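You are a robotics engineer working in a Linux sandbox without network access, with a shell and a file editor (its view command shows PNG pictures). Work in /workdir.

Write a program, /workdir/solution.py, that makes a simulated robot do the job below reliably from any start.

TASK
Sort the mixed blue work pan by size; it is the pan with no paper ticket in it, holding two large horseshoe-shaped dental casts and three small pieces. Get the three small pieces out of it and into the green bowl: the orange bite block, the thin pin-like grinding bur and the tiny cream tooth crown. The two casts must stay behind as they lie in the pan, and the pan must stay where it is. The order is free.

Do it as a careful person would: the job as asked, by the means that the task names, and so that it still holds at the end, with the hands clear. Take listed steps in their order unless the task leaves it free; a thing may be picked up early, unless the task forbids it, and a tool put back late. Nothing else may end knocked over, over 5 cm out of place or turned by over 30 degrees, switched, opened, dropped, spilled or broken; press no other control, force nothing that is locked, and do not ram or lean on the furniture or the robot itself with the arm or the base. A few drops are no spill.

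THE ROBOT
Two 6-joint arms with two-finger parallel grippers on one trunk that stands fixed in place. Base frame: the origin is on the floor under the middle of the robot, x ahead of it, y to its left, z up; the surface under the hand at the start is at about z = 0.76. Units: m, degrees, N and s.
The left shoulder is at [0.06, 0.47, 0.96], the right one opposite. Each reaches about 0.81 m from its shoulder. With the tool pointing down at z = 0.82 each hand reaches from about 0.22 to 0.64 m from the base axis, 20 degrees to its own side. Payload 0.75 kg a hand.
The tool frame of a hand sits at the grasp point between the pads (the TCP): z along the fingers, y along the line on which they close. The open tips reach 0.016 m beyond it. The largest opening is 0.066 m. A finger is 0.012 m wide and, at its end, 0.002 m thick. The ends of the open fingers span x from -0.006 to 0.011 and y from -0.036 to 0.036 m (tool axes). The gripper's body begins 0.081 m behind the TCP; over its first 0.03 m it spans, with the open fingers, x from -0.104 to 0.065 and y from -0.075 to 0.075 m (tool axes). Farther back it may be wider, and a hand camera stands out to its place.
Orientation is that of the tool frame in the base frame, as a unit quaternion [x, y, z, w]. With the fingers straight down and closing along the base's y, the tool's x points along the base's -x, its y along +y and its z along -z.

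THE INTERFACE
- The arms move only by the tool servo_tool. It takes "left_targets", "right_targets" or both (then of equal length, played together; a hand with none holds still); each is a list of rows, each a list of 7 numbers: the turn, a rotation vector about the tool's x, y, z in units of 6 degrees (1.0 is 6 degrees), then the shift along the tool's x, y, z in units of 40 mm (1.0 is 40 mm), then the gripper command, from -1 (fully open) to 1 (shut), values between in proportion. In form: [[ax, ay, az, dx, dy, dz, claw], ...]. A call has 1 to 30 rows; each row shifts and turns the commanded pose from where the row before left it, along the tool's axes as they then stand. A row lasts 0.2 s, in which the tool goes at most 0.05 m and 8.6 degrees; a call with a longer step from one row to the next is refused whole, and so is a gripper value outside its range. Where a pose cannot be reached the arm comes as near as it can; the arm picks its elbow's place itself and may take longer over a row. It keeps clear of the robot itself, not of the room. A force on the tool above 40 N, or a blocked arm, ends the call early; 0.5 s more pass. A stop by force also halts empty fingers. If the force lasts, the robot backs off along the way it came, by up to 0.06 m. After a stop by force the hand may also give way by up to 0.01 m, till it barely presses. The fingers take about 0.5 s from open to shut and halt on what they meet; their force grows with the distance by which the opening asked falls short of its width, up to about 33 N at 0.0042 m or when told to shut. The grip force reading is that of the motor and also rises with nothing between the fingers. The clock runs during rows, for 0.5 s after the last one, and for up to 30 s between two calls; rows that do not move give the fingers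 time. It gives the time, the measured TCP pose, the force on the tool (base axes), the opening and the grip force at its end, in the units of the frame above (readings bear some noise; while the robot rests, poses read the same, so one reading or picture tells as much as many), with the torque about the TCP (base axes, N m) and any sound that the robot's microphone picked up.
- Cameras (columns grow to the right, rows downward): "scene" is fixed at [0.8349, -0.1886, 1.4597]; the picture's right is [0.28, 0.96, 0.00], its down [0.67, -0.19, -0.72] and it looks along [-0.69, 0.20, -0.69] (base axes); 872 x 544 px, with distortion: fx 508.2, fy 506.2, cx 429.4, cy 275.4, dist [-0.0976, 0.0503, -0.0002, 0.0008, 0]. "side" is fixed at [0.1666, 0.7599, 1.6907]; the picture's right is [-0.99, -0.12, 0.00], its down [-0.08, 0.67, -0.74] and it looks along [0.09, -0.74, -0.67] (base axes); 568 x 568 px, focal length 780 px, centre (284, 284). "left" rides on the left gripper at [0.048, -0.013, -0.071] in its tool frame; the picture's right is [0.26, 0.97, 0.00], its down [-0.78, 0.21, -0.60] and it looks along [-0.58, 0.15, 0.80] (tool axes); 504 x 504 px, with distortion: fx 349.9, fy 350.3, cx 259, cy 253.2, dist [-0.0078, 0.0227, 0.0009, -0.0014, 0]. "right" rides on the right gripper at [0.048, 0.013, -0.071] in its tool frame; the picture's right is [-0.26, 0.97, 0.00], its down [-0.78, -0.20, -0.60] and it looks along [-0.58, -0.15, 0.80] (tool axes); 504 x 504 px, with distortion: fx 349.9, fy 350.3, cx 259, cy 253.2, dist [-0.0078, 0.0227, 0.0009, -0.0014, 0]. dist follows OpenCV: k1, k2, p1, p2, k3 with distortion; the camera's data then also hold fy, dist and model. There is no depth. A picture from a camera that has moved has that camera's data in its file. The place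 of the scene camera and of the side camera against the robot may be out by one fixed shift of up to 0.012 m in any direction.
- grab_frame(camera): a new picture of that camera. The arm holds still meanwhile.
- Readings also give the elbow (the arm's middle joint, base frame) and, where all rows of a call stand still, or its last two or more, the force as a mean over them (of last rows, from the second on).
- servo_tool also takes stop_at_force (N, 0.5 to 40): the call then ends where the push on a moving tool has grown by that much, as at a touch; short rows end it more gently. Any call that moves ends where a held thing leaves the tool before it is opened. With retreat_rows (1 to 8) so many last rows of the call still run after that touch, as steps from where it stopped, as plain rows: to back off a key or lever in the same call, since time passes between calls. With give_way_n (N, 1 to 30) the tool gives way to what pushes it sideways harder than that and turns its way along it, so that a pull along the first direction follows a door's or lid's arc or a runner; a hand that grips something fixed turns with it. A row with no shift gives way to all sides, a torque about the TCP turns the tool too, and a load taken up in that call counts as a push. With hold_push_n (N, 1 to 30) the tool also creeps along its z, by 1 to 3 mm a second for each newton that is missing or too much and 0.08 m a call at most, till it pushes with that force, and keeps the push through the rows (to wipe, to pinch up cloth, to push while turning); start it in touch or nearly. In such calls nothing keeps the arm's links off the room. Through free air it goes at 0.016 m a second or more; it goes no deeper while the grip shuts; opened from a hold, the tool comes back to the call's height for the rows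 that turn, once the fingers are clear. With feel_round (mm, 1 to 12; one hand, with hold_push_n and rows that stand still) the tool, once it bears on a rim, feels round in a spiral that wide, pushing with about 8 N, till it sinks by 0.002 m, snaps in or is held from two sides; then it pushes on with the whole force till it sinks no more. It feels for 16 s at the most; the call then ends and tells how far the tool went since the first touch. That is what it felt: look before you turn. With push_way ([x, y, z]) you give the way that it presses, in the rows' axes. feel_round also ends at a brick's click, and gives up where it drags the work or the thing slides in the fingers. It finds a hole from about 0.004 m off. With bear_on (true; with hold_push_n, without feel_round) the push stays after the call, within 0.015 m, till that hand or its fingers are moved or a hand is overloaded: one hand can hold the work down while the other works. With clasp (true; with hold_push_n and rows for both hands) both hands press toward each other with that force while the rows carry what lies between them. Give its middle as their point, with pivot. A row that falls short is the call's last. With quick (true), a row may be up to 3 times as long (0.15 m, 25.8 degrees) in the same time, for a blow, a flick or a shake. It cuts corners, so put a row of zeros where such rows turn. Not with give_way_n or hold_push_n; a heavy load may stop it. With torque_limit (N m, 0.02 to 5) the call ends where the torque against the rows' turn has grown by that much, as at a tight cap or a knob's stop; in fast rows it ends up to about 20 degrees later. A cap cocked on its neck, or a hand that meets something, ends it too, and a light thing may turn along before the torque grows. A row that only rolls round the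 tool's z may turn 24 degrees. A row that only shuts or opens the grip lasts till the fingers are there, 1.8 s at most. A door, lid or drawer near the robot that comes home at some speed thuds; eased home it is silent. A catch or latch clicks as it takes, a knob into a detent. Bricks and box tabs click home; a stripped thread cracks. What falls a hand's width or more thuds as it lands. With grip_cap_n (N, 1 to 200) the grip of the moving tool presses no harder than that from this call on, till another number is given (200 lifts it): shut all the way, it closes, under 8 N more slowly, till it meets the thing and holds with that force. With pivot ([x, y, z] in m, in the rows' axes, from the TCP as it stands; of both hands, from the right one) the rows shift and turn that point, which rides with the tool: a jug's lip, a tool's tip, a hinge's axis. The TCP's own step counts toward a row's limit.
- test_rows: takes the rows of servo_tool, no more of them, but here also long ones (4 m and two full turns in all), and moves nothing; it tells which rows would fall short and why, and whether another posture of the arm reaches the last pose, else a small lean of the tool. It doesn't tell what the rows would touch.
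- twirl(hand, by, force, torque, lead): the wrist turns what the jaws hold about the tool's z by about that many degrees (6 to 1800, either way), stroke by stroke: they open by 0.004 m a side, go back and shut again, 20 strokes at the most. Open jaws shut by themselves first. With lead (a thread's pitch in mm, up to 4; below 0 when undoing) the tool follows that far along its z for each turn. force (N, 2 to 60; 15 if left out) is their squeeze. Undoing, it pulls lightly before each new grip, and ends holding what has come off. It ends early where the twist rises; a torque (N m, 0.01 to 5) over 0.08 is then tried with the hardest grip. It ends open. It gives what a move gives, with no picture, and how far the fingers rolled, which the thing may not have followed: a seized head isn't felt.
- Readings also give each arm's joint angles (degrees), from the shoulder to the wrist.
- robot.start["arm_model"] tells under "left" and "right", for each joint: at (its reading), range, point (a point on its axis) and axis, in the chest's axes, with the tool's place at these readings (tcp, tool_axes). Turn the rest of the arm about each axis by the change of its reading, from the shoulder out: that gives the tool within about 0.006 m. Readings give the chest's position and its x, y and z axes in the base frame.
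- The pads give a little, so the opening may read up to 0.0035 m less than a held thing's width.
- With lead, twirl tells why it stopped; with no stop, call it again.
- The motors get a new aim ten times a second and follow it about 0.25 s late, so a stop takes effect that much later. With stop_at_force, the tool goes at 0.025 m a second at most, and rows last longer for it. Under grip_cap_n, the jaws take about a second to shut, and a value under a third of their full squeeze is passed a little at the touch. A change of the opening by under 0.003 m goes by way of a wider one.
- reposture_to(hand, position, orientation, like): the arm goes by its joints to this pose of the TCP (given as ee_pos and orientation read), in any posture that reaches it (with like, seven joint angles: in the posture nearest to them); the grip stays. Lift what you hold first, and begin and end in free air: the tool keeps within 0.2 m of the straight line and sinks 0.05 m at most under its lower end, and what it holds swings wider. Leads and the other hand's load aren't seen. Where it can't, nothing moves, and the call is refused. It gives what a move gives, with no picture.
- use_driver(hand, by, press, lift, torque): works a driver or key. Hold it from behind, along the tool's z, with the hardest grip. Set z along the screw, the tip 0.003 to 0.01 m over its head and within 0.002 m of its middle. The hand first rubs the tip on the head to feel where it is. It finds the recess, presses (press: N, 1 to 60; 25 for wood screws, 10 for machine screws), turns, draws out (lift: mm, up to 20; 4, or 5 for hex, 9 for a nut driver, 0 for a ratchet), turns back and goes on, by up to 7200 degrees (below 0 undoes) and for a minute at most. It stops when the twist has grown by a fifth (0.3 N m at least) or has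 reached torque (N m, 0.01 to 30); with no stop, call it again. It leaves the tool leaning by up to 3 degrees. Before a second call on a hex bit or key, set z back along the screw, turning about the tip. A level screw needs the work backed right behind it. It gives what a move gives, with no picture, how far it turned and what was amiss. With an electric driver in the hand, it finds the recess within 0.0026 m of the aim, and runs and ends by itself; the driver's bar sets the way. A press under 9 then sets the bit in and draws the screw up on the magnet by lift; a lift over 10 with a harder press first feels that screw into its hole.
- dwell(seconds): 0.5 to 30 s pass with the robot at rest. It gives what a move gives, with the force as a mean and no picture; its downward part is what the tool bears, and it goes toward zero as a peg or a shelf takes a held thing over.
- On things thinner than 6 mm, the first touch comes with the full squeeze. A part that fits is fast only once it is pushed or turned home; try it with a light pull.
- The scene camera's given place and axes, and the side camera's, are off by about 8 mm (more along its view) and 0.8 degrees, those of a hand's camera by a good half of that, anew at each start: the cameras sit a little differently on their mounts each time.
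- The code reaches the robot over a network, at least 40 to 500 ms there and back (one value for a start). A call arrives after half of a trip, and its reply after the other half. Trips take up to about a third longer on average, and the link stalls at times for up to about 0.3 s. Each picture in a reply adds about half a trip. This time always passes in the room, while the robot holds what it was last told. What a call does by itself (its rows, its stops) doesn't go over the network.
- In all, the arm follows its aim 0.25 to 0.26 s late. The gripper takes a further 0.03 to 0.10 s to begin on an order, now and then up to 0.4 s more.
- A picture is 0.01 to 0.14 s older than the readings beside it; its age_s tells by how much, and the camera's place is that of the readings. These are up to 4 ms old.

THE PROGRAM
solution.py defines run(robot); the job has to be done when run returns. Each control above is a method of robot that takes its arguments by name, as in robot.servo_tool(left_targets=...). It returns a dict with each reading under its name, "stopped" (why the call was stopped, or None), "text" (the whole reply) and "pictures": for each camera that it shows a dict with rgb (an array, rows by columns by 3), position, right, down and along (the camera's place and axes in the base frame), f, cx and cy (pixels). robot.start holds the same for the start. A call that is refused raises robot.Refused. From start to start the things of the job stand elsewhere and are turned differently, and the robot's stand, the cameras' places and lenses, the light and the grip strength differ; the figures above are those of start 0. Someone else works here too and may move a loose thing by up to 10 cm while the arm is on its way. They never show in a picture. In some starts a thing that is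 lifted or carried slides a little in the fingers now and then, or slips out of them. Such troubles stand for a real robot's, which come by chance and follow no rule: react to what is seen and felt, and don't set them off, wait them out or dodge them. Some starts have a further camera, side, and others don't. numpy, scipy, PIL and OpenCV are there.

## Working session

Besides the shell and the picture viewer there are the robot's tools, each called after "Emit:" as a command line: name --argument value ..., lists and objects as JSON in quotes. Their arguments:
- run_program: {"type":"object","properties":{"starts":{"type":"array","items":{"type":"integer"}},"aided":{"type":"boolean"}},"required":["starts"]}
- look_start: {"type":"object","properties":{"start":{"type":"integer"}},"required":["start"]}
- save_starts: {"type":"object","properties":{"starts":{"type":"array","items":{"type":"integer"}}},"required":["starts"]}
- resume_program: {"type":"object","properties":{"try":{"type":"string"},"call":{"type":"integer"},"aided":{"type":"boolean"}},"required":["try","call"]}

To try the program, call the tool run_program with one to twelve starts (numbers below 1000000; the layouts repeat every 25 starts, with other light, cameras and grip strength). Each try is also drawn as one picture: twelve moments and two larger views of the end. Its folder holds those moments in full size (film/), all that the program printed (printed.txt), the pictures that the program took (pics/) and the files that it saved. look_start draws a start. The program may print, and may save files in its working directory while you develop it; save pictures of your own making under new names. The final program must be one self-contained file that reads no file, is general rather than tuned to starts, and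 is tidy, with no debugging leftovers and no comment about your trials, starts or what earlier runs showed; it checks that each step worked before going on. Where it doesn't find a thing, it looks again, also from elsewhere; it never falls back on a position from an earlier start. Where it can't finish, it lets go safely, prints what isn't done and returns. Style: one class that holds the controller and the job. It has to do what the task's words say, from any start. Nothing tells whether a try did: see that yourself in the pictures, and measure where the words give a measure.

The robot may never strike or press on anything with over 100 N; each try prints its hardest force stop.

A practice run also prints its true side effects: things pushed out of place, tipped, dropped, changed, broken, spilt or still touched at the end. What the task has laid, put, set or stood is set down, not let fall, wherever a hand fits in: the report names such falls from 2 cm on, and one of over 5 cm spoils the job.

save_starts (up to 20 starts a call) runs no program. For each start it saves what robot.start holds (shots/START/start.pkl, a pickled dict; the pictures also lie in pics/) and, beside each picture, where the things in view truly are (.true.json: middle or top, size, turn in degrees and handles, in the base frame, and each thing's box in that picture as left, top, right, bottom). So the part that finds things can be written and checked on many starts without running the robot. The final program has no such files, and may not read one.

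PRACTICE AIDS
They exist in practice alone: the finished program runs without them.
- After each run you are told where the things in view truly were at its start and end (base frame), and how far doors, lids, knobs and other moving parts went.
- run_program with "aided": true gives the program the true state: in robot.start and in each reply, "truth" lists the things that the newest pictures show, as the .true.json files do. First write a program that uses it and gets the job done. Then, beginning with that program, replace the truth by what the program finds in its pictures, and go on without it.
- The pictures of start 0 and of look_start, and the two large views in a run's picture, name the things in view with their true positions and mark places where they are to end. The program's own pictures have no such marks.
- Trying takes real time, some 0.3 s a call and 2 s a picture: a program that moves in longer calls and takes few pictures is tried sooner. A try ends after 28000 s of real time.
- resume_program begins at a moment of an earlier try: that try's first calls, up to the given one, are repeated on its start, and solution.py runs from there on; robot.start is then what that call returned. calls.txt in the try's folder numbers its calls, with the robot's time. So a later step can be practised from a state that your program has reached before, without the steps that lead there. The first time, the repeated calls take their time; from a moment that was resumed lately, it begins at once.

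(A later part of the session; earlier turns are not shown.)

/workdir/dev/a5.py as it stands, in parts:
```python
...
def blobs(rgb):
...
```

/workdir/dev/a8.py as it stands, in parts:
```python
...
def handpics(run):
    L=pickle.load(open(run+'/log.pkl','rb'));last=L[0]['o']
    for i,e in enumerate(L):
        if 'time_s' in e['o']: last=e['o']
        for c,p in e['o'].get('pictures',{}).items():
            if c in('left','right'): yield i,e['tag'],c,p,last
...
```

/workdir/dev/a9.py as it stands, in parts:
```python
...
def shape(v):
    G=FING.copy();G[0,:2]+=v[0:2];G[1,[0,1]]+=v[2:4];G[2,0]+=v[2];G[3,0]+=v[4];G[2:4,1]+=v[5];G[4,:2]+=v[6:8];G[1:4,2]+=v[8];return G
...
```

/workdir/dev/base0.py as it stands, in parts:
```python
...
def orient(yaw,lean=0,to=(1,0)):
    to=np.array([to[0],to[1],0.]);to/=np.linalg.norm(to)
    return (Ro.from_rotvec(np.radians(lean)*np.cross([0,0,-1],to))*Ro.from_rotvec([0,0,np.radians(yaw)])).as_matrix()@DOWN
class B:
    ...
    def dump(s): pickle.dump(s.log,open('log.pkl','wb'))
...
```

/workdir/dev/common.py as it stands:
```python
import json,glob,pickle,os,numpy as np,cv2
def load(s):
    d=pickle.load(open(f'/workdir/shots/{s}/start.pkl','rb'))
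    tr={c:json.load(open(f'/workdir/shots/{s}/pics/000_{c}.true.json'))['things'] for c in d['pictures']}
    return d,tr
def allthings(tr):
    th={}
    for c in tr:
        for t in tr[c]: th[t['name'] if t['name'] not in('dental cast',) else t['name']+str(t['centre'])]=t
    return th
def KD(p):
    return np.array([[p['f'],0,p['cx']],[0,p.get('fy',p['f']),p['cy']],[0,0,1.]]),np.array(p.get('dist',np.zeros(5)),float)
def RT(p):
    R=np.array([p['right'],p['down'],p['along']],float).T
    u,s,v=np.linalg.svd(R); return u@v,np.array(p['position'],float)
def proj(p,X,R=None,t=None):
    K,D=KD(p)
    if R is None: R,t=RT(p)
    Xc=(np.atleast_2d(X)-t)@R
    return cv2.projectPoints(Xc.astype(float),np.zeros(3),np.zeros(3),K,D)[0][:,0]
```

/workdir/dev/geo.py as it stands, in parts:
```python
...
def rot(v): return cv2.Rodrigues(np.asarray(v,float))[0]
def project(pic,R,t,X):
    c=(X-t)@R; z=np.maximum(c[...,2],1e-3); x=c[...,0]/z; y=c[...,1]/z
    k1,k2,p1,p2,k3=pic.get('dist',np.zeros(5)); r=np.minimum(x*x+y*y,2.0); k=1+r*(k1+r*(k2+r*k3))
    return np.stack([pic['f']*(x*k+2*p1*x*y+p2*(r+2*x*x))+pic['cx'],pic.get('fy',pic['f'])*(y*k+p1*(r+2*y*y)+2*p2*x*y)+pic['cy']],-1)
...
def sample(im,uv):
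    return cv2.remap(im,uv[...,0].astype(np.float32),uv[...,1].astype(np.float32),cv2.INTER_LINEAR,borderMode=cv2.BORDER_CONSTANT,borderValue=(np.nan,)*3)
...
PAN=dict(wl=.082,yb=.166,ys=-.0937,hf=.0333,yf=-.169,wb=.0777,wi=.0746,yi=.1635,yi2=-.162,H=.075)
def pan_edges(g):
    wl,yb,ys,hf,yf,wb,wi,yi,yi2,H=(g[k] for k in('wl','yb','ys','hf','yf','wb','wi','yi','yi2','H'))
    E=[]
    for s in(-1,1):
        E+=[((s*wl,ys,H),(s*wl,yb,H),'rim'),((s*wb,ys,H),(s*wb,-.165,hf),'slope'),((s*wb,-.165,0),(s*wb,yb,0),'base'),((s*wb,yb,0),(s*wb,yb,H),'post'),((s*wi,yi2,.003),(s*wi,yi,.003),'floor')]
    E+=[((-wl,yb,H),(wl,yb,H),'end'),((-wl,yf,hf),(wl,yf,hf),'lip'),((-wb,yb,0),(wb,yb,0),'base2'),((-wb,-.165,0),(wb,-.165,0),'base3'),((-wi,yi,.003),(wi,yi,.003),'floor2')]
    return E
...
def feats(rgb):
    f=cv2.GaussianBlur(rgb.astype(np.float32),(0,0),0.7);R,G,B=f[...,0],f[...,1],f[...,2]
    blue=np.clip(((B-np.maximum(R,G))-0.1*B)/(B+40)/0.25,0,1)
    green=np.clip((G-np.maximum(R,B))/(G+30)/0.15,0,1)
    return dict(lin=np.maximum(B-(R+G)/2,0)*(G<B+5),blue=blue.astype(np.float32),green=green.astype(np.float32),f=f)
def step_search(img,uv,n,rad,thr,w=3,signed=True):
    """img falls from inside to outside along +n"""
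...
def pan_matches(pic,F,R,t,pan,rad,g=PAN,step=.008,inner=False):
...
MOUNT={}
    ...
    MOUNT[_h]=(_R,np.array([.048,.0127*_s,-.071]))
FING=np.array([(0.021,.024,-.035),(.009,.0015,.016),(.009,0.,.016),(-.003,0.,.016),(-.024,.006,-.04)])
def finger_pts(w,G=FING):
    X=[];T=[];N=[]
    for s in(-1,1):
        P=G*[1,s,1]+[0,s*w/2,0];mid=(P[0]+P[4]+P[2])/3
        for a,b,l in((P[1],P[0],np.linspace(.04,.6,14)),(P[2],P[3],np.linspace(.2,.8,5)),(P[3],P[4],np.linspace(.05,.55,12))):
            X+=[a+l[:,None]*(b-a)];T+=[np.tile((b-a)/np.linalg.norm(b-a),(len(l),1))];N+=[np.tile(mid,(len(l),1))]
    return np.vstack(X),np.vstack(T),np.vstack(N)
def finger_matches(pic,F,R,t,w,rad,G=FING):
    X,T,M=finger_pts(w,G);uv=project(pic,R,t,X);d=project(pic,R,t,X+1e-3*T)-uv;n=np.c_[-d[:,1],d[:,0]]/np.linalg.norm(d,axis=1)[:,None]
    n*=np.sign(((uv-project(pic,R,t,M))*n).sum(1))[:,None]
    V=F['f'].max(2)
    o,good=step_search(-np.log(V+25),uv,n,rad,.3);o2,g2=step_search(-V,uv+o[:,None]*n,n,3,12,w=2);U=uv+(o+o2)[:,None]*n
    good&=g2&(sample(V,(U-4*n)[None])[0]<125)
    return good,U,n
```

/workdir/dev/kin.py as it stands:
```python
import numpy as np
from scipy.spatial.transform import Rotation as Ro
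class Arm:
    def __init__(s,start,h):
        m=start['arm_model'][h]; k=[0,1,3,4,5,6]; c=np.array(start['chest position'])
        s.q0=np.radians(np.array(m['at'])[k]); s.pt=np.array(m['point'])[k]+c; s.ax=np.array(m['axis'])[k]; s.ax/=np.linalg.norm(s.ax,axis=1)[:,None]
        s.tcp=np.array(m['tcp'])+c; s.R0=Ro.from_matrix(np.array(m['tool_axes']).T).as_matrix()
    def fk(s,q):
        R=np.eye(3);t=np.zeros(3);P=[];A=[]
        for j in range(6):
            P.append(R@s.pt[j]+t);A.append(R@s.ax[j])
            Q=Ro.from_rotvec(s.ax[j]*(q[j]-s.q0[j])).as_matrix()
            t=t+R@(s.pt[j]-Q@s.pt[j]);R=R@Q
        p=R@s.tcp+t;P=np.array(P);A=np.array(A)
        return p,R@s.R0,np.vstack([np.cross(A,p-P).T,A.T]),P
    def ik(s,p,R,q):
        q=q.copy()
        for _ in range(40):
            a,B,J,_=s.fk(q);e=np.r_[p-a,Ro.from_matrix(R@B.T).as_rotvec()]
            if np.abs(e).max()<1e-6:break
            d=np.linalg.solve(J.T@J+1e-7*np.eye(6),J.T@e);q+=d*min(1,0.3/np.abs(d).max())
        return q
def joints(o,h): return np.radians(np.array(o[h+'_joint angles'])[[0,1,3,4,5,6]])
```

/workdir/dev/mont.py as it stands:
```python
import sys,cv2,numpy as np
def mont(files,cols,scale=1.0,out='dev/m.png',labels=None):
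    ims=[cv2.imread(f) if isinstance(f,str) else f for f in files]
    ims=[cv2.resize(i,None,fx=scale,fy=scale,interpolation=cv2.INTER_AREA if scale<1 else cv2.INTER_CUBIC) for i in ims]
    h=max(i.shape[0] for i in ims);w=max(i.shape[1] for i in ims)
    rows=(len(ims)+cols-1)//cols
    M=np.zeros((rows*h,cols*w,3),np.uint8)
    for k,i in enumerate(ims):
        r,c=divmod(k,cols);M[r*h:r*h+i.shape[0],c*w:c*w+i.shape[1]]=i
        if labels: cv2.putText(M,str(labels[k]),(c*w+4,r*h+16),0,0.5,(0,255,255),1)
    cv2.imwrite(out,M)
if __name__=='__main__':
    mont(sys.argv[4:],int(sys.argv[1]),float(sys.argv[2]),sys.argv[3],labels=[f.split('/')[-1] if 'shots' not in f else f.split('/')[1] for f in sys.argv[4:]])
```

```bash
cd /workdir; python3 - <<'E'
s=open('dev/geo.py').read()
s=s.replace("FING=np.array([(0.021,.024,-.035),(.009,.0015,.016),(.009,0.,.016),(-.003,0.,.016),(-.024,.006,-.04)])","FING=np.array([(.0188,.0238,-.035),(.0088,.0018,.0152),(.0088,0.,.0152),(-.001,0.,.0152),(-.0208,.0053,-.04)])")
s+='''
def finger_mask(pic,R,t,w,grow=4):
    m=np.zeros(pic['rgb'].shape[:2],np.uint8);pin={k:pic[k] for k in('f','fy','cx','cy')}
    for s in(-1,1):
        P=np.vstack([[(.021,.06,-.036),(.021,.02,-.036),(.0178,.0216,-.030)],FING[1:],[(-.03,.008,-.066),(-.03,.06,-.066),(0.0,.07,-.05)]])*[1,s,1]+[0,s*w/2,0]
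        c=(P-t)@R;uv=c[:,:2]/np.maximum(c[:,2:],.004)*pic['f']+[pic['cx'],pic['cy']]
        cv2.fillPoly(m,[uv.round().astype(np.int32)],1)
    return cv2.dilate(m,np.ones((2*grow+1,)*2,np.uint8))
def bowl_matches(pic,F,R,t,c,rad,r0=.0633,z0=.843):
    a=np.linspace(0,2*np.pi,60,endpoint=False);o=np.c_[np.cos(a),np.sin(a),0*a];X=np.array([c[0],c[1],z0])+r0*o
    uv=project(pic,R,t,X);d=project(pic,R,t,X+1e-3*np.cross([0,0,1],o))-uv;n=np.c_[-d[:,1],d[:,0]]/(np.linalg.norm(d,axis=1)[:,None]+1e-9)
    n*=np.sign(((project(pic,R,t,X+1e-3*o)-uv)*n).sum(1))[:,None]
    ok=(((t-X)*(o+[0,0,-.15])).sum(1)<0)&((X-t)@R[:,2]>.02)
    f=F['f'];lin=np.maximum(f[...,1]-np.maximum(f[...,0],f[...,2]),0)
    o1,g=step_search(F['green'],uv,n,rad,.45);o2,g2=step_search(lin,uv+o1[:,None]*n,n,4,6,w=2);g&=g2&ok
    return o[g],(uv+(o1+o2)[:,None]*n)[g],n[g]
'''
open('dev/geo.py','w').write(s)
E
cat > dev/a10.py <<'E'
import sys,pickle,glob; sys.path.insert(0,'dev')
from geo import *
from kin import Arm,joints
from mont import mont
from a8 import handpics
np.set_printoptions(precision=1,suppress=True,linewidth=200,floatmode='fixed',sign=' ')
def solve(res,e,e0,P,sg,it=4):
    for _ in range(it):
        r=res(e);J=np.array([(res(e+1e-5*d)-r)/1e-5 for d in np.eye(len(e))]).T;w=1/(1+(r/sg)**2)/sg**2/3
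        H=J.T@(J*w[:,None])+P;e=e-np.linalg.solve(H,J.T@(w*r)+P@(e-e0))
    return e,H
out=[]
for run in sys.argv[1:]:
    L=pickle.load(open(run+'/log.pkl','rb'));T={t['name']:t for t in L[0]['o']['truth']};th=T['blue work pan'];pan=[*th['centre'][:2],np.radians(th['yaw'])];bowl=np.array(T['green mixing bowl']['centre'])
    Rp=rot([0,0,pan[2]]);tp=np.array([pan[0],pan[1],.76])
    pics=[(i,tag,h,p,o,feats(p['rgb'])) for i,tag,h,p,o in handpics(run) if i];h=pics[0][2];R0,t0=MOUNT[h];m=np.zeros(6)
    for rad in(35,25,12,6,4):
        Q=[(p,o[h+'_grip_width'],finger_matches(p,F,rot(m[:3])@R0,t0+m[3:],o[h+'_grip_width'],rad)) for _,_,_,p,o,F in pics if o[h+'_grip_width']>.012]
        m,_=solve(lambda x:np.concatenate([((project(p,rot(x[:3])@R0,t0+x[3:],finger_pts(w)[0])-U)*n).sum(1)[g] for p,w,(g,U,n) in Q]),m,0*m,np.diag(1/np.r_[[.006]*3,[.0035]*3]**2),max(.7,rad/4))
    Rm,tm=rot(m[:3])@R0,t0+m[3:];e=np.zeros(6);ims=[];print(run,'mount',np.degrees(m[:3]),m[3:]*1e3)
    for k,(i,tag,h,p,o,F) in enumerate(pics):
        Rr=Ro.from_quat(o[h+'_orientation']).as_matrix();pr=np.array(o[h+'_ee_pos']);fm=finger_mask(p,Rm,tm,o[h+'_grip_width']).astype(np.float32)
        cam=lambda e:(rot(e[:3])@Rr@Rm,pr+e[3:]+rot(e[:3])@Rr@tm)
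        P=np.diag(1/np.r_[[.05 if k==0 else .015]*3,[.006 if k==0 else .002]*3]**2);e0=e.copy()
        for rad in((50,40,30,20,12,6,4,4) if k==0 else (20,12,6,4,4)):
            X,_,U,n,eid=pan_matches(p,F,*cam(e),pan,rad,step=.005,inner=rad<7);O,U2,n2=bowl_matches(p,F,*cam(e),bowl,rad)
            W=np.vstack([X@Rp.T+tp,[bowl[0],bowl[1],.843]+.0633*O]);U=np.vstack([U,U2]);n=np.vstack([n,n2])
            if len(U)==0:break
            g=sample(fm,U[None])[0]<.5;W,U,n=W[g],U[g],n[g]
            res=lambda e:((project(p,*cam(e),W)-U)*n).sum(1)
            e,H=solve(res,e,e0,P,max(.7,rad/4))
        sd=np.sqrt(np.diag(np.linalg.inv(H)));r=res(e) if len(U) else np.zeros(0)
        print(f'  {tag:8s} n={len(U):3d} rot',np.degrees(e[:3]),'sd',np.degrees(sd[:3]),' t',e[3:]*1e3,'sd',sd[3:]*1e3)
        out.append((run,tag,h,joints(o,h),pr,Rr,e.copy(),H-P))
        im=p['rgb'][:,:,::-1].copy();im[fm>0,2]+=40
        for u,x in zip(U,r):cv2.circle(im,tuple(int(a+.5) for a in u),2,(0,255,255) if abs(x)<1 else (0,0,255),-1)
        for nme in('porcelain crown','grinding bur','bite block'): cv2.circle(im,tuple(int(a+.5) for a in project(p,*cam(e),np.array(T[nme]['centre']))),3,(0,0,255),1)
        ims.append(im)
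    mont([ims[i] for i in(0,1,2,3,5,7,10,13,16,17,18,19)  if i<len(ims)],4,.8,'dev/m1.png')
pickle.dump(out,open('dev/poses.pkl','wb'))
E
python3 dev/a10.py runs/004_start5 runs/004_start26 runs/004_start2
```

```text
runs/004_start5 mount [ 0.3  0.3 -0.1] [ 4.8 -0.9  1.3]
  down     n=177 rot [-0.2 -0.8 -1.4] sd [ 0.2  0.4  0.2]  t [-6.0 -9.8 15.5] sd [ 0.9  1.1  2.2]
  bowl     n=150 rot [-0.4 -0.2 -1.5] sd [ 0.2  0.3  0.2]  t [ -3.5 -11.9  15.7] sd [ 0.8  1.5  1.3]
  between  n=161 rot [ 0.5 -0.6 -0.2] sd [ 0.2  0.3  0.1]  t [ -1.8 -17.8  12.3] sd [ 0.6  1.0  0.8]
  pan      n=111 rot [ 0.8 -1.6  0.2] sd [ 0.3  0.3  0.2]  t [ -0.2 -17.8   2.6] sd [ 0.6  1.2  0.5]
  bur86    n= 77 rot [ 1.0 -1.3 -0.3] sd [ 0.3  0.5  0.4]  t [  1.8 -14.3   0.7] sd [ 1.0  1.1  0.5]
  bur83    n= 69 rot [ 1.7 -0.5 -1.2] sd [ 0.3  0.6  0.4]  t [  2.4 -11.7   2.5] sd [ 1.0  1.0  0.7]
  shut     n= 17 rot [ 1.7 -1.1 -0.7] sd [ 0.6  0.7  0.7]  t [  2.4 -11.7   2.5] sd [ 1.1  1.7  1.7]
  g.5      n= 32 rot [ 1.4 -1.2 -0.6] sd [ 0.5  0.6  0.6]  t [  2.2 -11.3   3.0] sd [ 1.1  1.5  0.7]
  bur805   n= 38 rot [ 1.1 -0.7 -0.7] sd [ 0.4  0.7  0.7]  t [  0.8 -11.2   3.6] sd [ 1.2  1.4  0.9]
  bur785   n=  0 rot [ 1.1 -0.7 -0.7] sd [ 0.4  0.7  0.7]  t [  0.8 -11.2   3.6] sd [ 1.2  1.4  0.9]
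  bur776   n=  0 rot [ 1.1 -0.7 -0.7] sd [ 0.4  0.7  0.7]  t [  0.8 -11.2   3.6] sd [ 1.2  1.4  0.9]
  up85     n= 52 rot [ 0.8 -0.9 -1.1] sd [ 0.4  0.6  0.4]  t [ 1.9 -9.9  4.0] sd [ 0.9  1.2  0.7]
  cr84     n= 43 rot [ 0.9 -0.2 -0.6] sd [ 0.5  0.6  0.6]  t [-1.4 -9.6  5.6] sd [ 1.3  0.9  0.6]
  cr80     n= 35 rot [ 1.2  0.3 -0.8] sd [ 0.5  0.7  0.6]  t [-1.5 -7.8  5.4] sd [ 1.1  1.0  0.7]
  cr785    n=  0 rot [ 1.2  0.3 -0.8] sd [ 0.5  0.7  0.6]  t [-1.5 -7.8  5.4] sd [ 1.1  1.0  0.7]
  bowl     n= 76 rot [ 0.9 -1.2 -2.5] sd [ 0.4  0.3  0.2]  t [ 1.1 -6.3  6.4] sd [ 0.7  0.9  1.4]
  bowl85   n= 56 rot [ 0.6 -0.9 -3.0] sd [ 0.5  0.4  0.3]  t [-0.2 -5.0  6.7] sd [ 0.7  0.9  1.5]
  bowl805  n=  0 rot [ 0.6 -0.9 -3.0] sd [ 0.5  0.4  0.3]  t [-0.2 -5.0  6.7] sd [ 0.7  0.9  1.5]
runs/004_start26 mount [-0.5 -0.4 -0.3] [-2.3  0.2  0.6]
  down     n=165 rot [ 2.3  0.5  1.0] sd [ 0.3  0.3  0.2]  t [ 1.2  2.4 -0.7] sd [ 0.5  0.6  1.7]
  bowl     n=167 rot [ 2.3  0.2  1.5] sd [ 0.2  0.1  0.1]  t [ 2.0  1.6 -2.6] sd [ 0.4  0.6  0.7]
  between  n=186 rot [ 3.2 -0.4 -0.0] sd [ 0.2  0.1  0.1]  t [ 2.3  1.7 -5.6] sd [ 0.2  0.4  0.4]
  pan      n= 98 rot [ 2.1  1.0  0.7] sd [ 0.4  0.4  0.3]  t [ 3.8  4.5 -2.6] sd [ 1.1  1.2  0.5]
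  bur86    n= 80 rot [ 1.4  1.9  0.5] sd [ 0.3  0.5  0.4]  t [ 4.3  5.9 -0.9] sd [ 1.2  0.9  0.4]
  bur83    n= 70 rot [ 1.4  2.1  0.6] sd [ 0.3  0.6  0.4]  t [ 3.5  5.5 -0.1] sd [ 1.3  0.9  0.4]
  shut     n= 13 rot [ 1.4  1.8  1.0] sd [ 0.6  0.7  0.7]  t [ 3.5  5.5 -0.1] sd [ 2.0  1.7  1.8]
  g.5      n= 28 rot [ 1.6  1.7  1.1] sd [ 0.5  0.6  0.6]  t [ 3.2  5.4 -0.6] sd [ 1.4  1.3  0.7]
  bur805   n= 27 rot [ 1.5  1.8  1.0] sd [ 0.4  0.7  0.6]  t [ 2.4  5.2 -0.2] sd [ 1.1  1.5  0.8]
  bur785   n=  0 rot [ 1.5  1.8  1.0] sd [ 0.4  0.7  0.6]  t [ 2.4  5.2 -0.2] sd [ 1.1  1.5  0.8]
  bur776   n=  0 rot [ 1.5  1.8  1.0] sd [ 0.4  0.7  0.6]  t [ 2.4  5.2 -0.2] sd [ 1.1  1.5  0.8]
  up85     n= 44 rot [ 1.3  1.8  0.4] sd [ 0.4  0.6  0.5]  t [ 3.8  6.0 -0.9] sd [ 1.2  1.1  0.6]
  cr84     n= 42 rot [ 1.3  1.9  0.9] sd [ 0.5  0.6  0.5]  t [ 2.3  4.4  3.2] sd [ 1.6  0.9  0.9]
  cr80     n= 27 rot [ 1.3  2.6  0.7] sd [ 0.6  0.7  0.6]  t [ 1.0  5.0  2.3] sd [ 1.6  1.2  1.4]
  cr785    n=  0 rot [ 1.3  2.6  0.7] sd [ 0.6  0.7  0.6]  t [ 1.0  5.0  2.3] sd [ 1.6  1.2  1.4]
  bb85     n= 58 rot [ 1.2  1.3  0.4] sd [ 0.3  0.6  0.4]  t [ 2.8  5.6 -0.6] sd [ 1.5  1.6  0.5]
  bb85r    n= 92 rot [ 0.5  1.0 -0.0] sd [ 0.2  0.3  0.2]  t [ 2.2  4.7 -2.2] sd [ 0.6  1.4  0.3]
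  bb81r    n= 76 rot [ 0.5  1.0 -0.1] sd [ 0.2  0.2  0.2]  t [ 2.2  5.1 -2.6] sd [ 0.4  1.5  0.2]
  bowl     n= 76 rot [ 1.2 -1.2 -0.7] sd [ 0.5  0.1  0.4]  t [ 1.3  5.1 -5.6] sd [ 0.4  0.6  0.2]
  bowl85   n= 50 rot [ 1.3 -0.1 -0.4] sd [ 0.6  0.2  0.8]  t [ 2.0  4.0 -3.9] sd [ 1.0  1.1  0.9]
  bowl805  n=  6 rot [ 1.4  0.1 -0.4] sd [ 0.7  0.8  0.9]  t [ 1.7  4.3 -4.6] sd [ 1.9  1.8  0.9]
runs/004_start2 mount [ 0.0 -0.4 -0.0] [-4.2  1.8  4.4]
  down     n= 86 rot [-5.0 -0.6  4.6] sd [ 0.5  1.3  0.6]  t [ 5.1 -3.7  1.2] sd [ 4.3  2.8  1.7]
  bowl     n=175 rot [-4.3 -3.1  5.0] sd [ 0.2  0.1  0.1]  t [ 5.1 -4.0 -1.0] sd [ 0.4  0.4  0.7]
  between  n=166 rot [-4.6 -2.7  4.9] sd [ 0.1  0.2  0.1]  t [ 6.9 -1.3 -1.0] sd [ 0.5  0.4  0.4]
  pan      n= 65 rot [-4.7 -1.3  5.3] sd [ 0.4  0.4  0.4]  t [ 6.1 -0.9  0.6] sd [ 1.7  1.6  0.7]
  bur86    n= 62 rot [-4.6 -0.9  5.2] sd [ 0.5  0.5  0.4]  t [ 5.8 -0.2  0.8] sd [ 1.5  1.4  0.5]
  bur83    n= 61 rot [-4.2 -0.7  5.6] sd [ 0.5  0.5  0.5]  t [ 5.2  0.4  0.5] sd [ 1.7  1.7  0.5]
  shut     n=  3 rot [-4.7 -0.7  5.9] sd [ 0.7  0.9  0.8]  t [ 5.6 -0.0  1.1] sd [ 1.9  1.9  1.8]
  g.5      n= 18 rot [-4.3 -0.6  5.8] sd [ 0.6  0.6  0.8]  t [ 5.1  0.5  0.5] sd [ 1.7  1.7  0.7]
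  bur805   n= 32 rot [-4.1 -0.5  5.7] sd [ 0.6  0.6  0.7]  t [ 4.3  1.3  0.7] sd [ 1.6  1.6  0.8]
  bur785   n=  0 rot [-4.1 -0.5  5.7] sd [ 0.6  0.6  0.7]  t [ 4.3  1.3  0.7] sd [ 1.6  1.6  0.8]
  bur776   n=  0 rot [-4.1 -0.5  5.7] sd [ 0.6  0.6  0.7]  t [ 4.3  1.3  0.7] sd [ 1.6  1.6  0.8]
  up85     n= 33 rot [-4.4 -0.9  5.6] sd [ 0.6  0.6  0.7]  t [ 5.3  0.3  0.4] sd [ 1.7  1.7  0.6]
  cr84     n= 43 rot [-4.2 -1.1  5.7] sd [ 0.6  0.5  0.4]  t [ 5.0  0.3  0.7] sd [ 1.1  1.2  0.5]
  cr80     n= 37 rot [-4.4 -0.3  5.6] sd [ 0.6  0.6  0.6]  t [ 5.0  1.7  0.4] sd [ 0.6  1.0  0.8]
  cr785    n=  0 rot [-4.4 -0.3  5.6] sd [ 0.6  0.6  0.6]  t [ 5.0  1.7  0.4] sd [ 0.6  1.0  0.8]
  bb85     n= 57 rot [-4.6 -0.4  5.4] sd [ 0.5  0.5  0.5]  t [ 5.5  1.2  0.3] sd [ 1.7  1.7  0.4]
  bb85r    n= 71 rot [-5.1 -0.2  5.9] sd [ 0.3  0.3  0.3]  t [ 4.8  0.1 -0.8] sd [ 1.2  1.3  0.3]
  bb81r    n= 70 rot [-4.6 -0.1  5.9] sd [ 0.2  0.2  0.2]  t [ 2.8 -0.1 -1.3] sd [ 1.0  0.9  0.3]
  bowl     n=101 rot [-5.2 -1.8  4.9] sd [ 0.2  0.3  0.1]  t [ 5.4 -1.3  0.2] sd [ 0.5  0.6  1.0]
  bowl85   n= 53 rot [-4.8 -2.4  4.5] sd [ 0.2  0.3  0.4]  t [ 5.3  0.9 -1.6] sd [ 0.8  1.0  0.6]
  bowl805  n=  6 rot [-4.7 -2.0  4.5] sd [ 0.7  0.8  0.9]  t [ 4.7  1.1 -3.9] sd [ 1.9  1.9  0.8]
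```

View /workdir/dev/m1.png

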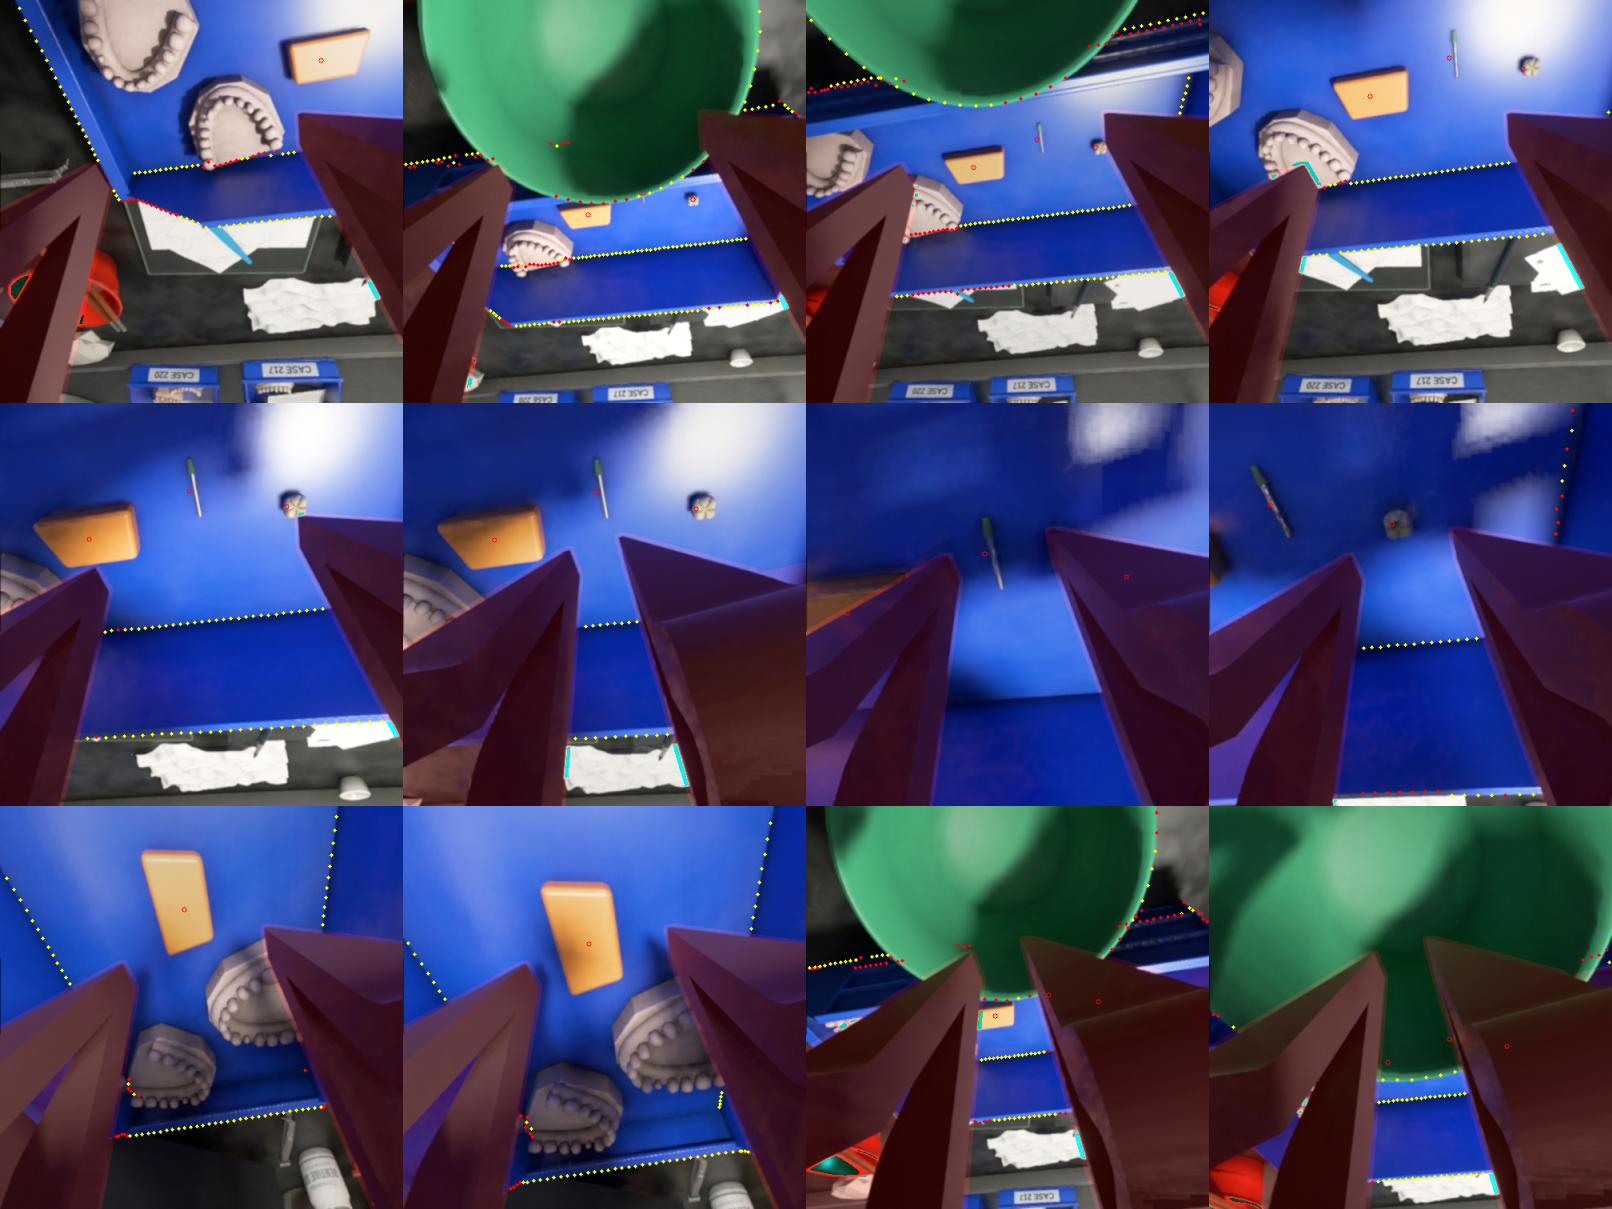

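```bash
cd /workdir; cat > dev/a11.py <<'E'
import sys,pickle,glob; sys.path.insert(0,'dev')
from geo import *
from kin import Arm,joints
from a8 import handpics
from a10_lib import solve
from scipy.optimize import least_squares
np.set_printoptions(precision=2,suppress=True,linewidth=200,floatmode='fixed',sign=' ')
out=pickle.load(open('dev/poses.pkl','rb'))
exec(open('dev/a5.py').read().split('def blobs')[1].split('for run in')[0].join(['def blobs','']))
g=dict(PAN);keys=list(g);RUN=[]
for run in sys.argv[2:]:
    L=pickle.load(open(run+'/log.pkl','rb'));T={t['name']:t for t in L[0]['o']['truth']};th=T['blue work pan'];pan=[*th['centre'][:2],np.radians(th['yaw'])];bowl=np.array(T['green mixing bowl']['centre'])
    pics=[(i,tag,h,p,o,feats(p['rgb'])) for i,tag,h,p,o in handpics(run) if i];h=pics[0][2];R0,t0=MOUNT[h];m=np.zeros(6);arm=Arm(L[0]['o'],h)
    for rad in(35,25,12,6,4):
        Q=[(p,o[h+'_grip_width'],finger_matches(p,F,rot(m[:3])@R0,t0+m[3:],o[h+'_grip_width'],rad)) for _,_,_,p,o,F in pics if o[h+'_grip_width']>.012]
        m,_=solve(lambda x:np.concatenate([((project(p,rot(x[:3])@R0,t0+x[3:],finger_pts(w)[0])-U)*n).sum(1)[g_] for p,w,(g_,U,n) in Q]),m,0*m,np.diag(1/np.r_[[.006]*3,[.0035]*3]**2),max(.7,rad/4))
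    V=[]
    for (i,tag,h,p,o,F),oo in zip(pics,[o for o in out if o[0]==run]):
        Rr=oo[5];pr=oo[4];J=arm.fk(oo[3])[2];V.append(dict(tag=tag,p=p,F=F,Rr=Rr,pr=pr,J=np.vstack([J[3:],J[:3]]),e=oo[6],fm=finger_mask(p,rot(m[:3])@R0,t0+m[3:],o[h+'_grip_width']).astype(np.float32),bl=blobs(p['rgb'])))
    RUN.append(dict(V=V,Rm=rot(m[:3])@R0,tm=t0+m[3:],pan=pan,bowl=bowl,T=T,x=np.zeros(12)))
mode=sys.argv[1];gv=np.r_[[g[k] for k in keys],.0633,.843];gv0=gv.copy()
def cam(r,v,e): return rot(e[:3])@v['Rr']@r['Rm'],v['pr']+e[3:]+rot(e[:3])@v['Rr']@r['tm']
def err(v,x): return (v['J']@x[:6] if mode!='const' else 0)+(x[6:] if mode!='joint' else 0)
for it,rad in enumerate((8,8,6,6,5,4,4)):
    Hs=np.zeros((12,12));bs=np.zeros(12);g=dict(zip(keys,gv));E0=pan_edges(g)
    for r in RUN:
        Rp=rot([0,0,r['pan'][2]]);tp=np.array([*r['pan'][:2],.76])
        for v in r['V']:
            p=v['p'];c=cam(r,v,v['e'] if it==0 else err(v,r['x']));X,_,U,n,eid=pan_matches(p,v['F'],*c,r['pan'],rad,g,step=.008,inner=True)
            k=(sample(v['fm'],U[None])[0]<.5)&np.array([not E0[i][2].startswith(('base','post')) for i in eid]) if len(U) else np.zeros(0,bool);X,U,n,eid=X[k],U[k],n[k],eid[k]
            A=np.array([E0[i][0] for i in eid]).reshape(-1,3);B=np.array([E0[i][1] for i in eid]).reshape(-1,3);v['m']=(eid,np.linalg.norm(X-A,axis=1)/np.linalg.norm(B-A,axis=1),U,n)
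            O,U,n=bowl_matches(p,v['F'],*c,r['bowl'],rad,*gv[-2:]);k=sample(v['fm'],U[None])[0]<.5 if len(U) else np.zeros(0,bool);v['b']=(O[k],U[k],n[k])
            X=np.array(r['T']['porcelain crown']['centre']);u=project(p,*c,X);_,_,st,cen=v['bl'];Ar=95e-6*(350/np.linalg.norm(X-c[1]))**2
            ok=[k for k in range(1,len(st)) if .7*Ar<st[k,4]<2*Ar and np.linalg.norm(cen[k]-u)<18];v['c']=cen[ok[0]] if ok and 'bowl' not in v['tag'] else None
        def res(y,split=False):
            E=pan_edges(dict(zip(keys,y[12:])));A=np.array([e[0] for e in E]);B=np.array([e[1] for e in E]);o=[]
            for v in r['V']:
                c=cam(r,v,err(v,y[:12]));eid,lam,U,n=v['m'];O,U2,n2=v['b']
                a=((project(v['p'],*c,(A[eid]+lam[:,None]*(B[eid]-A[eid]))@Rp.T+tp)-U)*n).sum(1);b=((project(v['p'],*c,[*r['bowl'][:2],y[-1]]+y[-2]*O)-U2)*n2).sum(1)
                cc=np.tile(project(v['p'],*c,np.array(r['T']['porcelain crown']['centre']))-v['c'],6) if v['c'] is not None else np.zeros(0)
                o.append((a,b,cc))
            return o if split else np.concatenate([np.concatenate(q) for q in o])
        P=np.zeros((24,24));P[:12,:12]=np.diag(1/np.r_[[.08]*6,[.05]*3,[.01]*3]**2)
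        for _ in range(8 if it==0 else 3):
            y=np.r_[r['x'],gv];rr=res(y);J=np.array([(res(y+1e-5*q)-rr)/1e-5 for q in np.eye(24)]).T;sg=max(1.,np.median(np.abs(rr))*1.5);w=1/(1+(rr/sg)**2)/sg**2/3
            H=J.T@(J*w[:,None])+P;b=J.T@(w*rr)+P@y;r['x']=r['x']-np.linalg.solve(H[:12,:12],b[:12])
        K=H[12:,:12]@np.linalg.inv(H[:12,:12]);Hs+=H[12:,12:]-K@H[:12,12:];bs+=b[12:]-K@b[:12]
        if it==6:
            print('n',len(rr),'med',np.median(np.abs(rr)).round(2),'dq',np.degrees(r['x'][:6]),'const',np.degrees(r['x'][6:9]),r['x'][9:]*1e3,'| err',np.degrees(err(r['V'][5],r['x'])[:3]),err(r['V'][5],r['x'])[3:]*1e3)
            if mode=='both':print('  '.join(f"{v['tag']}:{np.median(np.abs(np.r_[a,b,0])):.1f}"+(f"({c[0]:.1f},{c[1]:.1f})" if len(c) else '') for v,(a,b,c) in zip(r['V'],res(y,True))))
    Pg=np.eye(12)/.002**2;gv=gv-np.linalg.solve(Hs+Pg,bs+Pg@(gv-gv0))
print(mode,dict(zip(keys+['br','bz'],np.round(gv,4).tolist())))
E
sed -n '/^def solve/,/return e,H/p' dev/a10.py | (echo "import numpy as np"; cat) > dev/a10_lib.py
for m in const joint both; do python3 dev/a11.py $m runs/004_start5 runs/004_start26 runs/004_start2; done
```

```text
n 699 med 0.95 dq [ 0.00  0.00  0.00  0.00  0.00  0.00] const [-0.22 -3.26 -1.88] [-2.21 -6.02 -1.33] | err [-0.22 -3.26 -1.88] [-2.21 -6.02 -1.33]
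n 916 med 0.59 dq [ 0.00  0.00  0.00  0.00  0.00  0.00] const [ 1.60  0.28  0.81] [ 1.84  3.40 -2.73] | err [ 1.60  0.28  0.81] [ 1.84  3.40 -2.73]
n 768 med 1.62 dq [ 0.00  0.00  0.00  0.00  0.00  0.00] const [-6.32 -1.91  3.81] [ 2.09  0.76 -2.28] | err [-6.32 -1.91  3.81] [ 2.09  0.76 -2.28]
const {'wl': 0.0812, 'yb': 0.1651, 'ys': -0.0921, 'hf': 0.0307, 'yf': -0.1675, 'wb': 0.0769, 'wi': 0.0751, 'yi': 0.1599, 'yi2': -0.162, 'H': 0.0748, 'br': 0.0634, 'bz': 0.8439}
n 701 med 0.74 dq [ 1.54 -0.32  0.70 -2.53 -2.08  0.38] const [ 0.00  0.00  0.00] [ 0.00  0.00  0.00] | err [ 0.40 -2.98 -1.64] [-1.78 -8.05 -0.48]
n 921 med 0.73 dq [-0.47  0.51 -0.72 -0.02  1.47 -0.15] const [ 0.00  0.00  0.00] [ 0.00  0.00  0.00] | err [ 0.95  0.82  0.31] [ 1.76  4.34 -1.05]
n 851 med 0.68 dq [ 1.89  0.41 -0.75 -5.73  1.11 -0.47] const [ 0.00  0.00  0.00] [ 0.00  0.00  0.00] | err [-4.39 -1.47  5.83] [ 1.43 -1.92  0.31]
joint {'wl': 0.0821, 'yb': 0.1638, 'ys': -0.095, 'hf': 0.032, 'yf': -0.1705, 'wb': 0.0781, 'wi': 0.0753, 'yi': 0.1604, 'yi2': -0.162, 'H': 0.0751, 'br': 0.0633, 'bz': 0.8453}
n 737 med 0.54 dq [ 0.47  0.22 -0.12 -1.46 -1.53  1.69] const [ 0.10 -1.02 -2.45] [-4.90 -2.44 -0.16] | err [ 0.01 -3.03 -1.50] [-1.12 -6.20 -1.84]
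down:0.8  bowl:0.7  between:0.9  pan:0.2(-0.5,-0.7)  bur86:0.4  bur83:0.2  shut:0.4  g.5:0.2  bur805:0.2  bur785:0.7  bur776:0.5  up85:0.3  cr84:0.6  cr80:0.2  cr785:0.4  bowl:0.6  bowl85:1.0  bowl805:2.2
n 935 med 0.57 dq [ 0.21 -0.14  0.21 -0.26  1.53 -1.81] const [-0.19  0.02  2.43] [ 7.16 -0.04 -2.49] | err [ 1.16  0.88  0.29] [ 2.27  3.89 -2.26]
down:0.9  bowl:0.5  between:0.9  pan:0.3(-0.6,0.6)  bur86:0.2(0.4,0.6)  bur83:0.2(0.2,-1.2)  shut:1.0(0.3,-0.6)  g.5:0.4(0.2,-0.4)  bur805:0.2  bur785:0.5  bur776:0.4  up85:0.2  cr84:0.2(1.9,-1.3)  cr80:0.7  cr785:0.8  bb85:0.4(-3.5,0.1)  bb85r:1.5  bb81r:0.5  bowl:0.8  bowl85:0.5  bowl805:0.4
n 883 med 0.46 dq [ 1.76 -0.17  1.35 -5.85 -0.53 -0.33] const [-0.31  0.34 -0.08] [ 7.04  4.88  2.98] | err [-4.72 -1.28  5.56] [ 2.85 -1.41 -1.35]
down:0.4  bowl:0.4  between:0.5(-0.9,-1.0)  pan:0.5(0.2,0.1)  bur86:0.1(0.3,1.0)  bur83:0.2(-1.7,-0.8)  shut:0.0(-1.5,0.1)  g.5:0.1(-1.5,-0.2)  bur805:0.3(-3.6,2.1)  bur785:0.1  bur776:0.3  up85:0.3(-0.2,-0.2)  cr84:0.7(1.3,-1.3)  cr80:1.2(1.9,-0.6)  cr785:1.1(3.1,-1.3)  bb85:0.3  bb85r:0.4  bb81r:0.6  bowl:0.5  bowl85:0.3  bowl805:2.7
both {'wl': 0.0814, 'yb': 0.1636, 'ys': -0.0934, 'hf': 0.0316, 'yf': -0.1695, 'wb': 0.077, 'wi': 0.0746, 'yi': 0.1597, 'yi2': -0.162, 'H': 0.0744, 'br': 0.0637, 'bz': 0.8453}
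```

```bash
cd /workdir
cat > dev/lamp.py <<'E'
import numpy as np
from scipy.spatial.transform import Rotation as Ro
def lamp_points(head,yaw):
    a=np.linspace(0,2*np.pi,60);Rl=Ro.from_rotvec([0.0686,-0.504,0]);P=[]
    for h,r in((0,.092),(.02,.083),(.04,.072),(.06,.06),(.08,.045),(.1,.03),(.13,.028),(.16,.028)):
        P.append(np.array([0.0325,-0.0016,-0.078])+Rl.apply(np.c_[r*np.cos(a),r*np.sin(a),0*a+h]))
    return Ro.from_rotvec([0,0,yaw]).apply(np.vstack(P))+head
def arm_clear(arm,q,LP):
    p,R,_,P=arm.fk(q);best=1
    for a,b,r in((P[1],P[2],.03),(P[2],P[3],.025),(P[3],P[4],.033),(P[4],P[5],.03),(p+R@[-.06,0,-.125],p+R@[-.08,0,-.115],.028),(p+R@[0,-.055,-.1],p+R@[0,.055,-.1],.03)):
        s=np.clip((LP-a)@(b-a)/((b-a)@(b-a)),0,1);best=min(best,np.linalg.norm(LP-a-s[:,None]*(b-a),axis=1).min()-r)
    return best
E
cat > dev/a12.py <<'E'
import sys; sys.path.insert(0,'dev')
from common import *
from kin import *
from lamp import *
exec(open('dev/base0.py').read().split('class B')[0])
for s,h in((1,'left'),(4,'left'),(5,'left'),(0,'left'),(2,'right')):
    d,tr=load(s);th=allthings(tr);pan=th['blue work pan'];yaw=pan['yaw'];LP=lamp_points(np.array(th['lamp head']['centre']),np.radians(yaw));arm=Arm(d,h);Rz=Ro.from_rotvec([0,0,np.radians(yaw)])
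    print('start',s,h,'at start',[round(arm_clear(Arm(d,k),joints(d,k),LP)*1e3) for k in('left','right')])
    for z in(0.89,0.875,0.85,0.825):
        row=[]
        for x,y in((-.143,.04),(-.08,.04),(-.03,.04),(0,0),(0,.04),(0,.07),(0,.1),(0,.14),(-.05,.14),(.05,.1)):
            p=np.array(pan['centre'])+Rz.apply([x,y,0]);p[2]=z;q=arm.ik(p,orient(yaw),joints(d,h))
            row.append(round(arm_clear(arm,q,LP)*1e3) if np.linalg.norm(arm.fk(q)[0]-p)<1e-3 else None)
        print('  z',z,row)
E
python3 dev/a12.py
```

```text
start 1 left at start [45, 170]
  z 0.89 [131, 84, 50, 57, 32, 18, 4, -7, 22, -13]
  z 0.875 [133, 87, 54, 62, 37, 23, 11, 2, 30, -2]
  z 0.85 [136, 92, 62, 73, 49, 34, 24, 17, 44, 16]
  z 0.825 [141, 99, 73, 81, 63, 49, 38, 31, 56, 29]
start 4 left at start [23, 138]
  z 0.89 [129, 82, 49, 70, 34, 18, 5, -6, 22, -2]
  z 0.875 [131, 85, 54, 74, 41, 25, 14, 5, 31, 9]
  z 0.85 [135, 92, 64, 85, 55, 39, 28, 21, 45, 28]
  z 0.825 [141, 100, 77, 99, 70, 55, 44, 36, 58, 43]
start 5 left at start [65, 148]
  z 0.89 [135, 89, 60, None, 55, 30, 14, 1, 24, 20]
  z 0.875 [138, 93, 66, None, 61, 38, 24, 13, 34, 29]
  z 0.85 [144, 102, 78, None, 74, 54, 41, 31, 51, 46]
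  z 0.825 [150, 111, 91, None, 89, 69, 57, 48, 66, 65]
start 0 left at start [50, 205]
  z 0.89 [135, 91, None, None, None, None, 23, 7, 24, None]
  z 0.875 [138, 96, None, None, None, None, 34, 19, 35, None]
  z 0.85 [145, 107, None, None, None, None, 52, 38, 53, None]
  z 0.825 [153, 119, None, None, None, None, 70, 57, 70, None]
start 2 right at start [546, 96]
  z 0.89 [141, 99, 76, 101, 68, 47, 30, 16, 25, 37]
  z 0.875 [146, 106, 85, 109, 79, 59, 44, 29, 38, 49]
  z 0.85 [156, 120, 101, 124, 97, 80, 65, 49, 59, 68]
  z 0.825 [169, 136, 120, 142, 116, 99, 83, 68, 78, 85]
```

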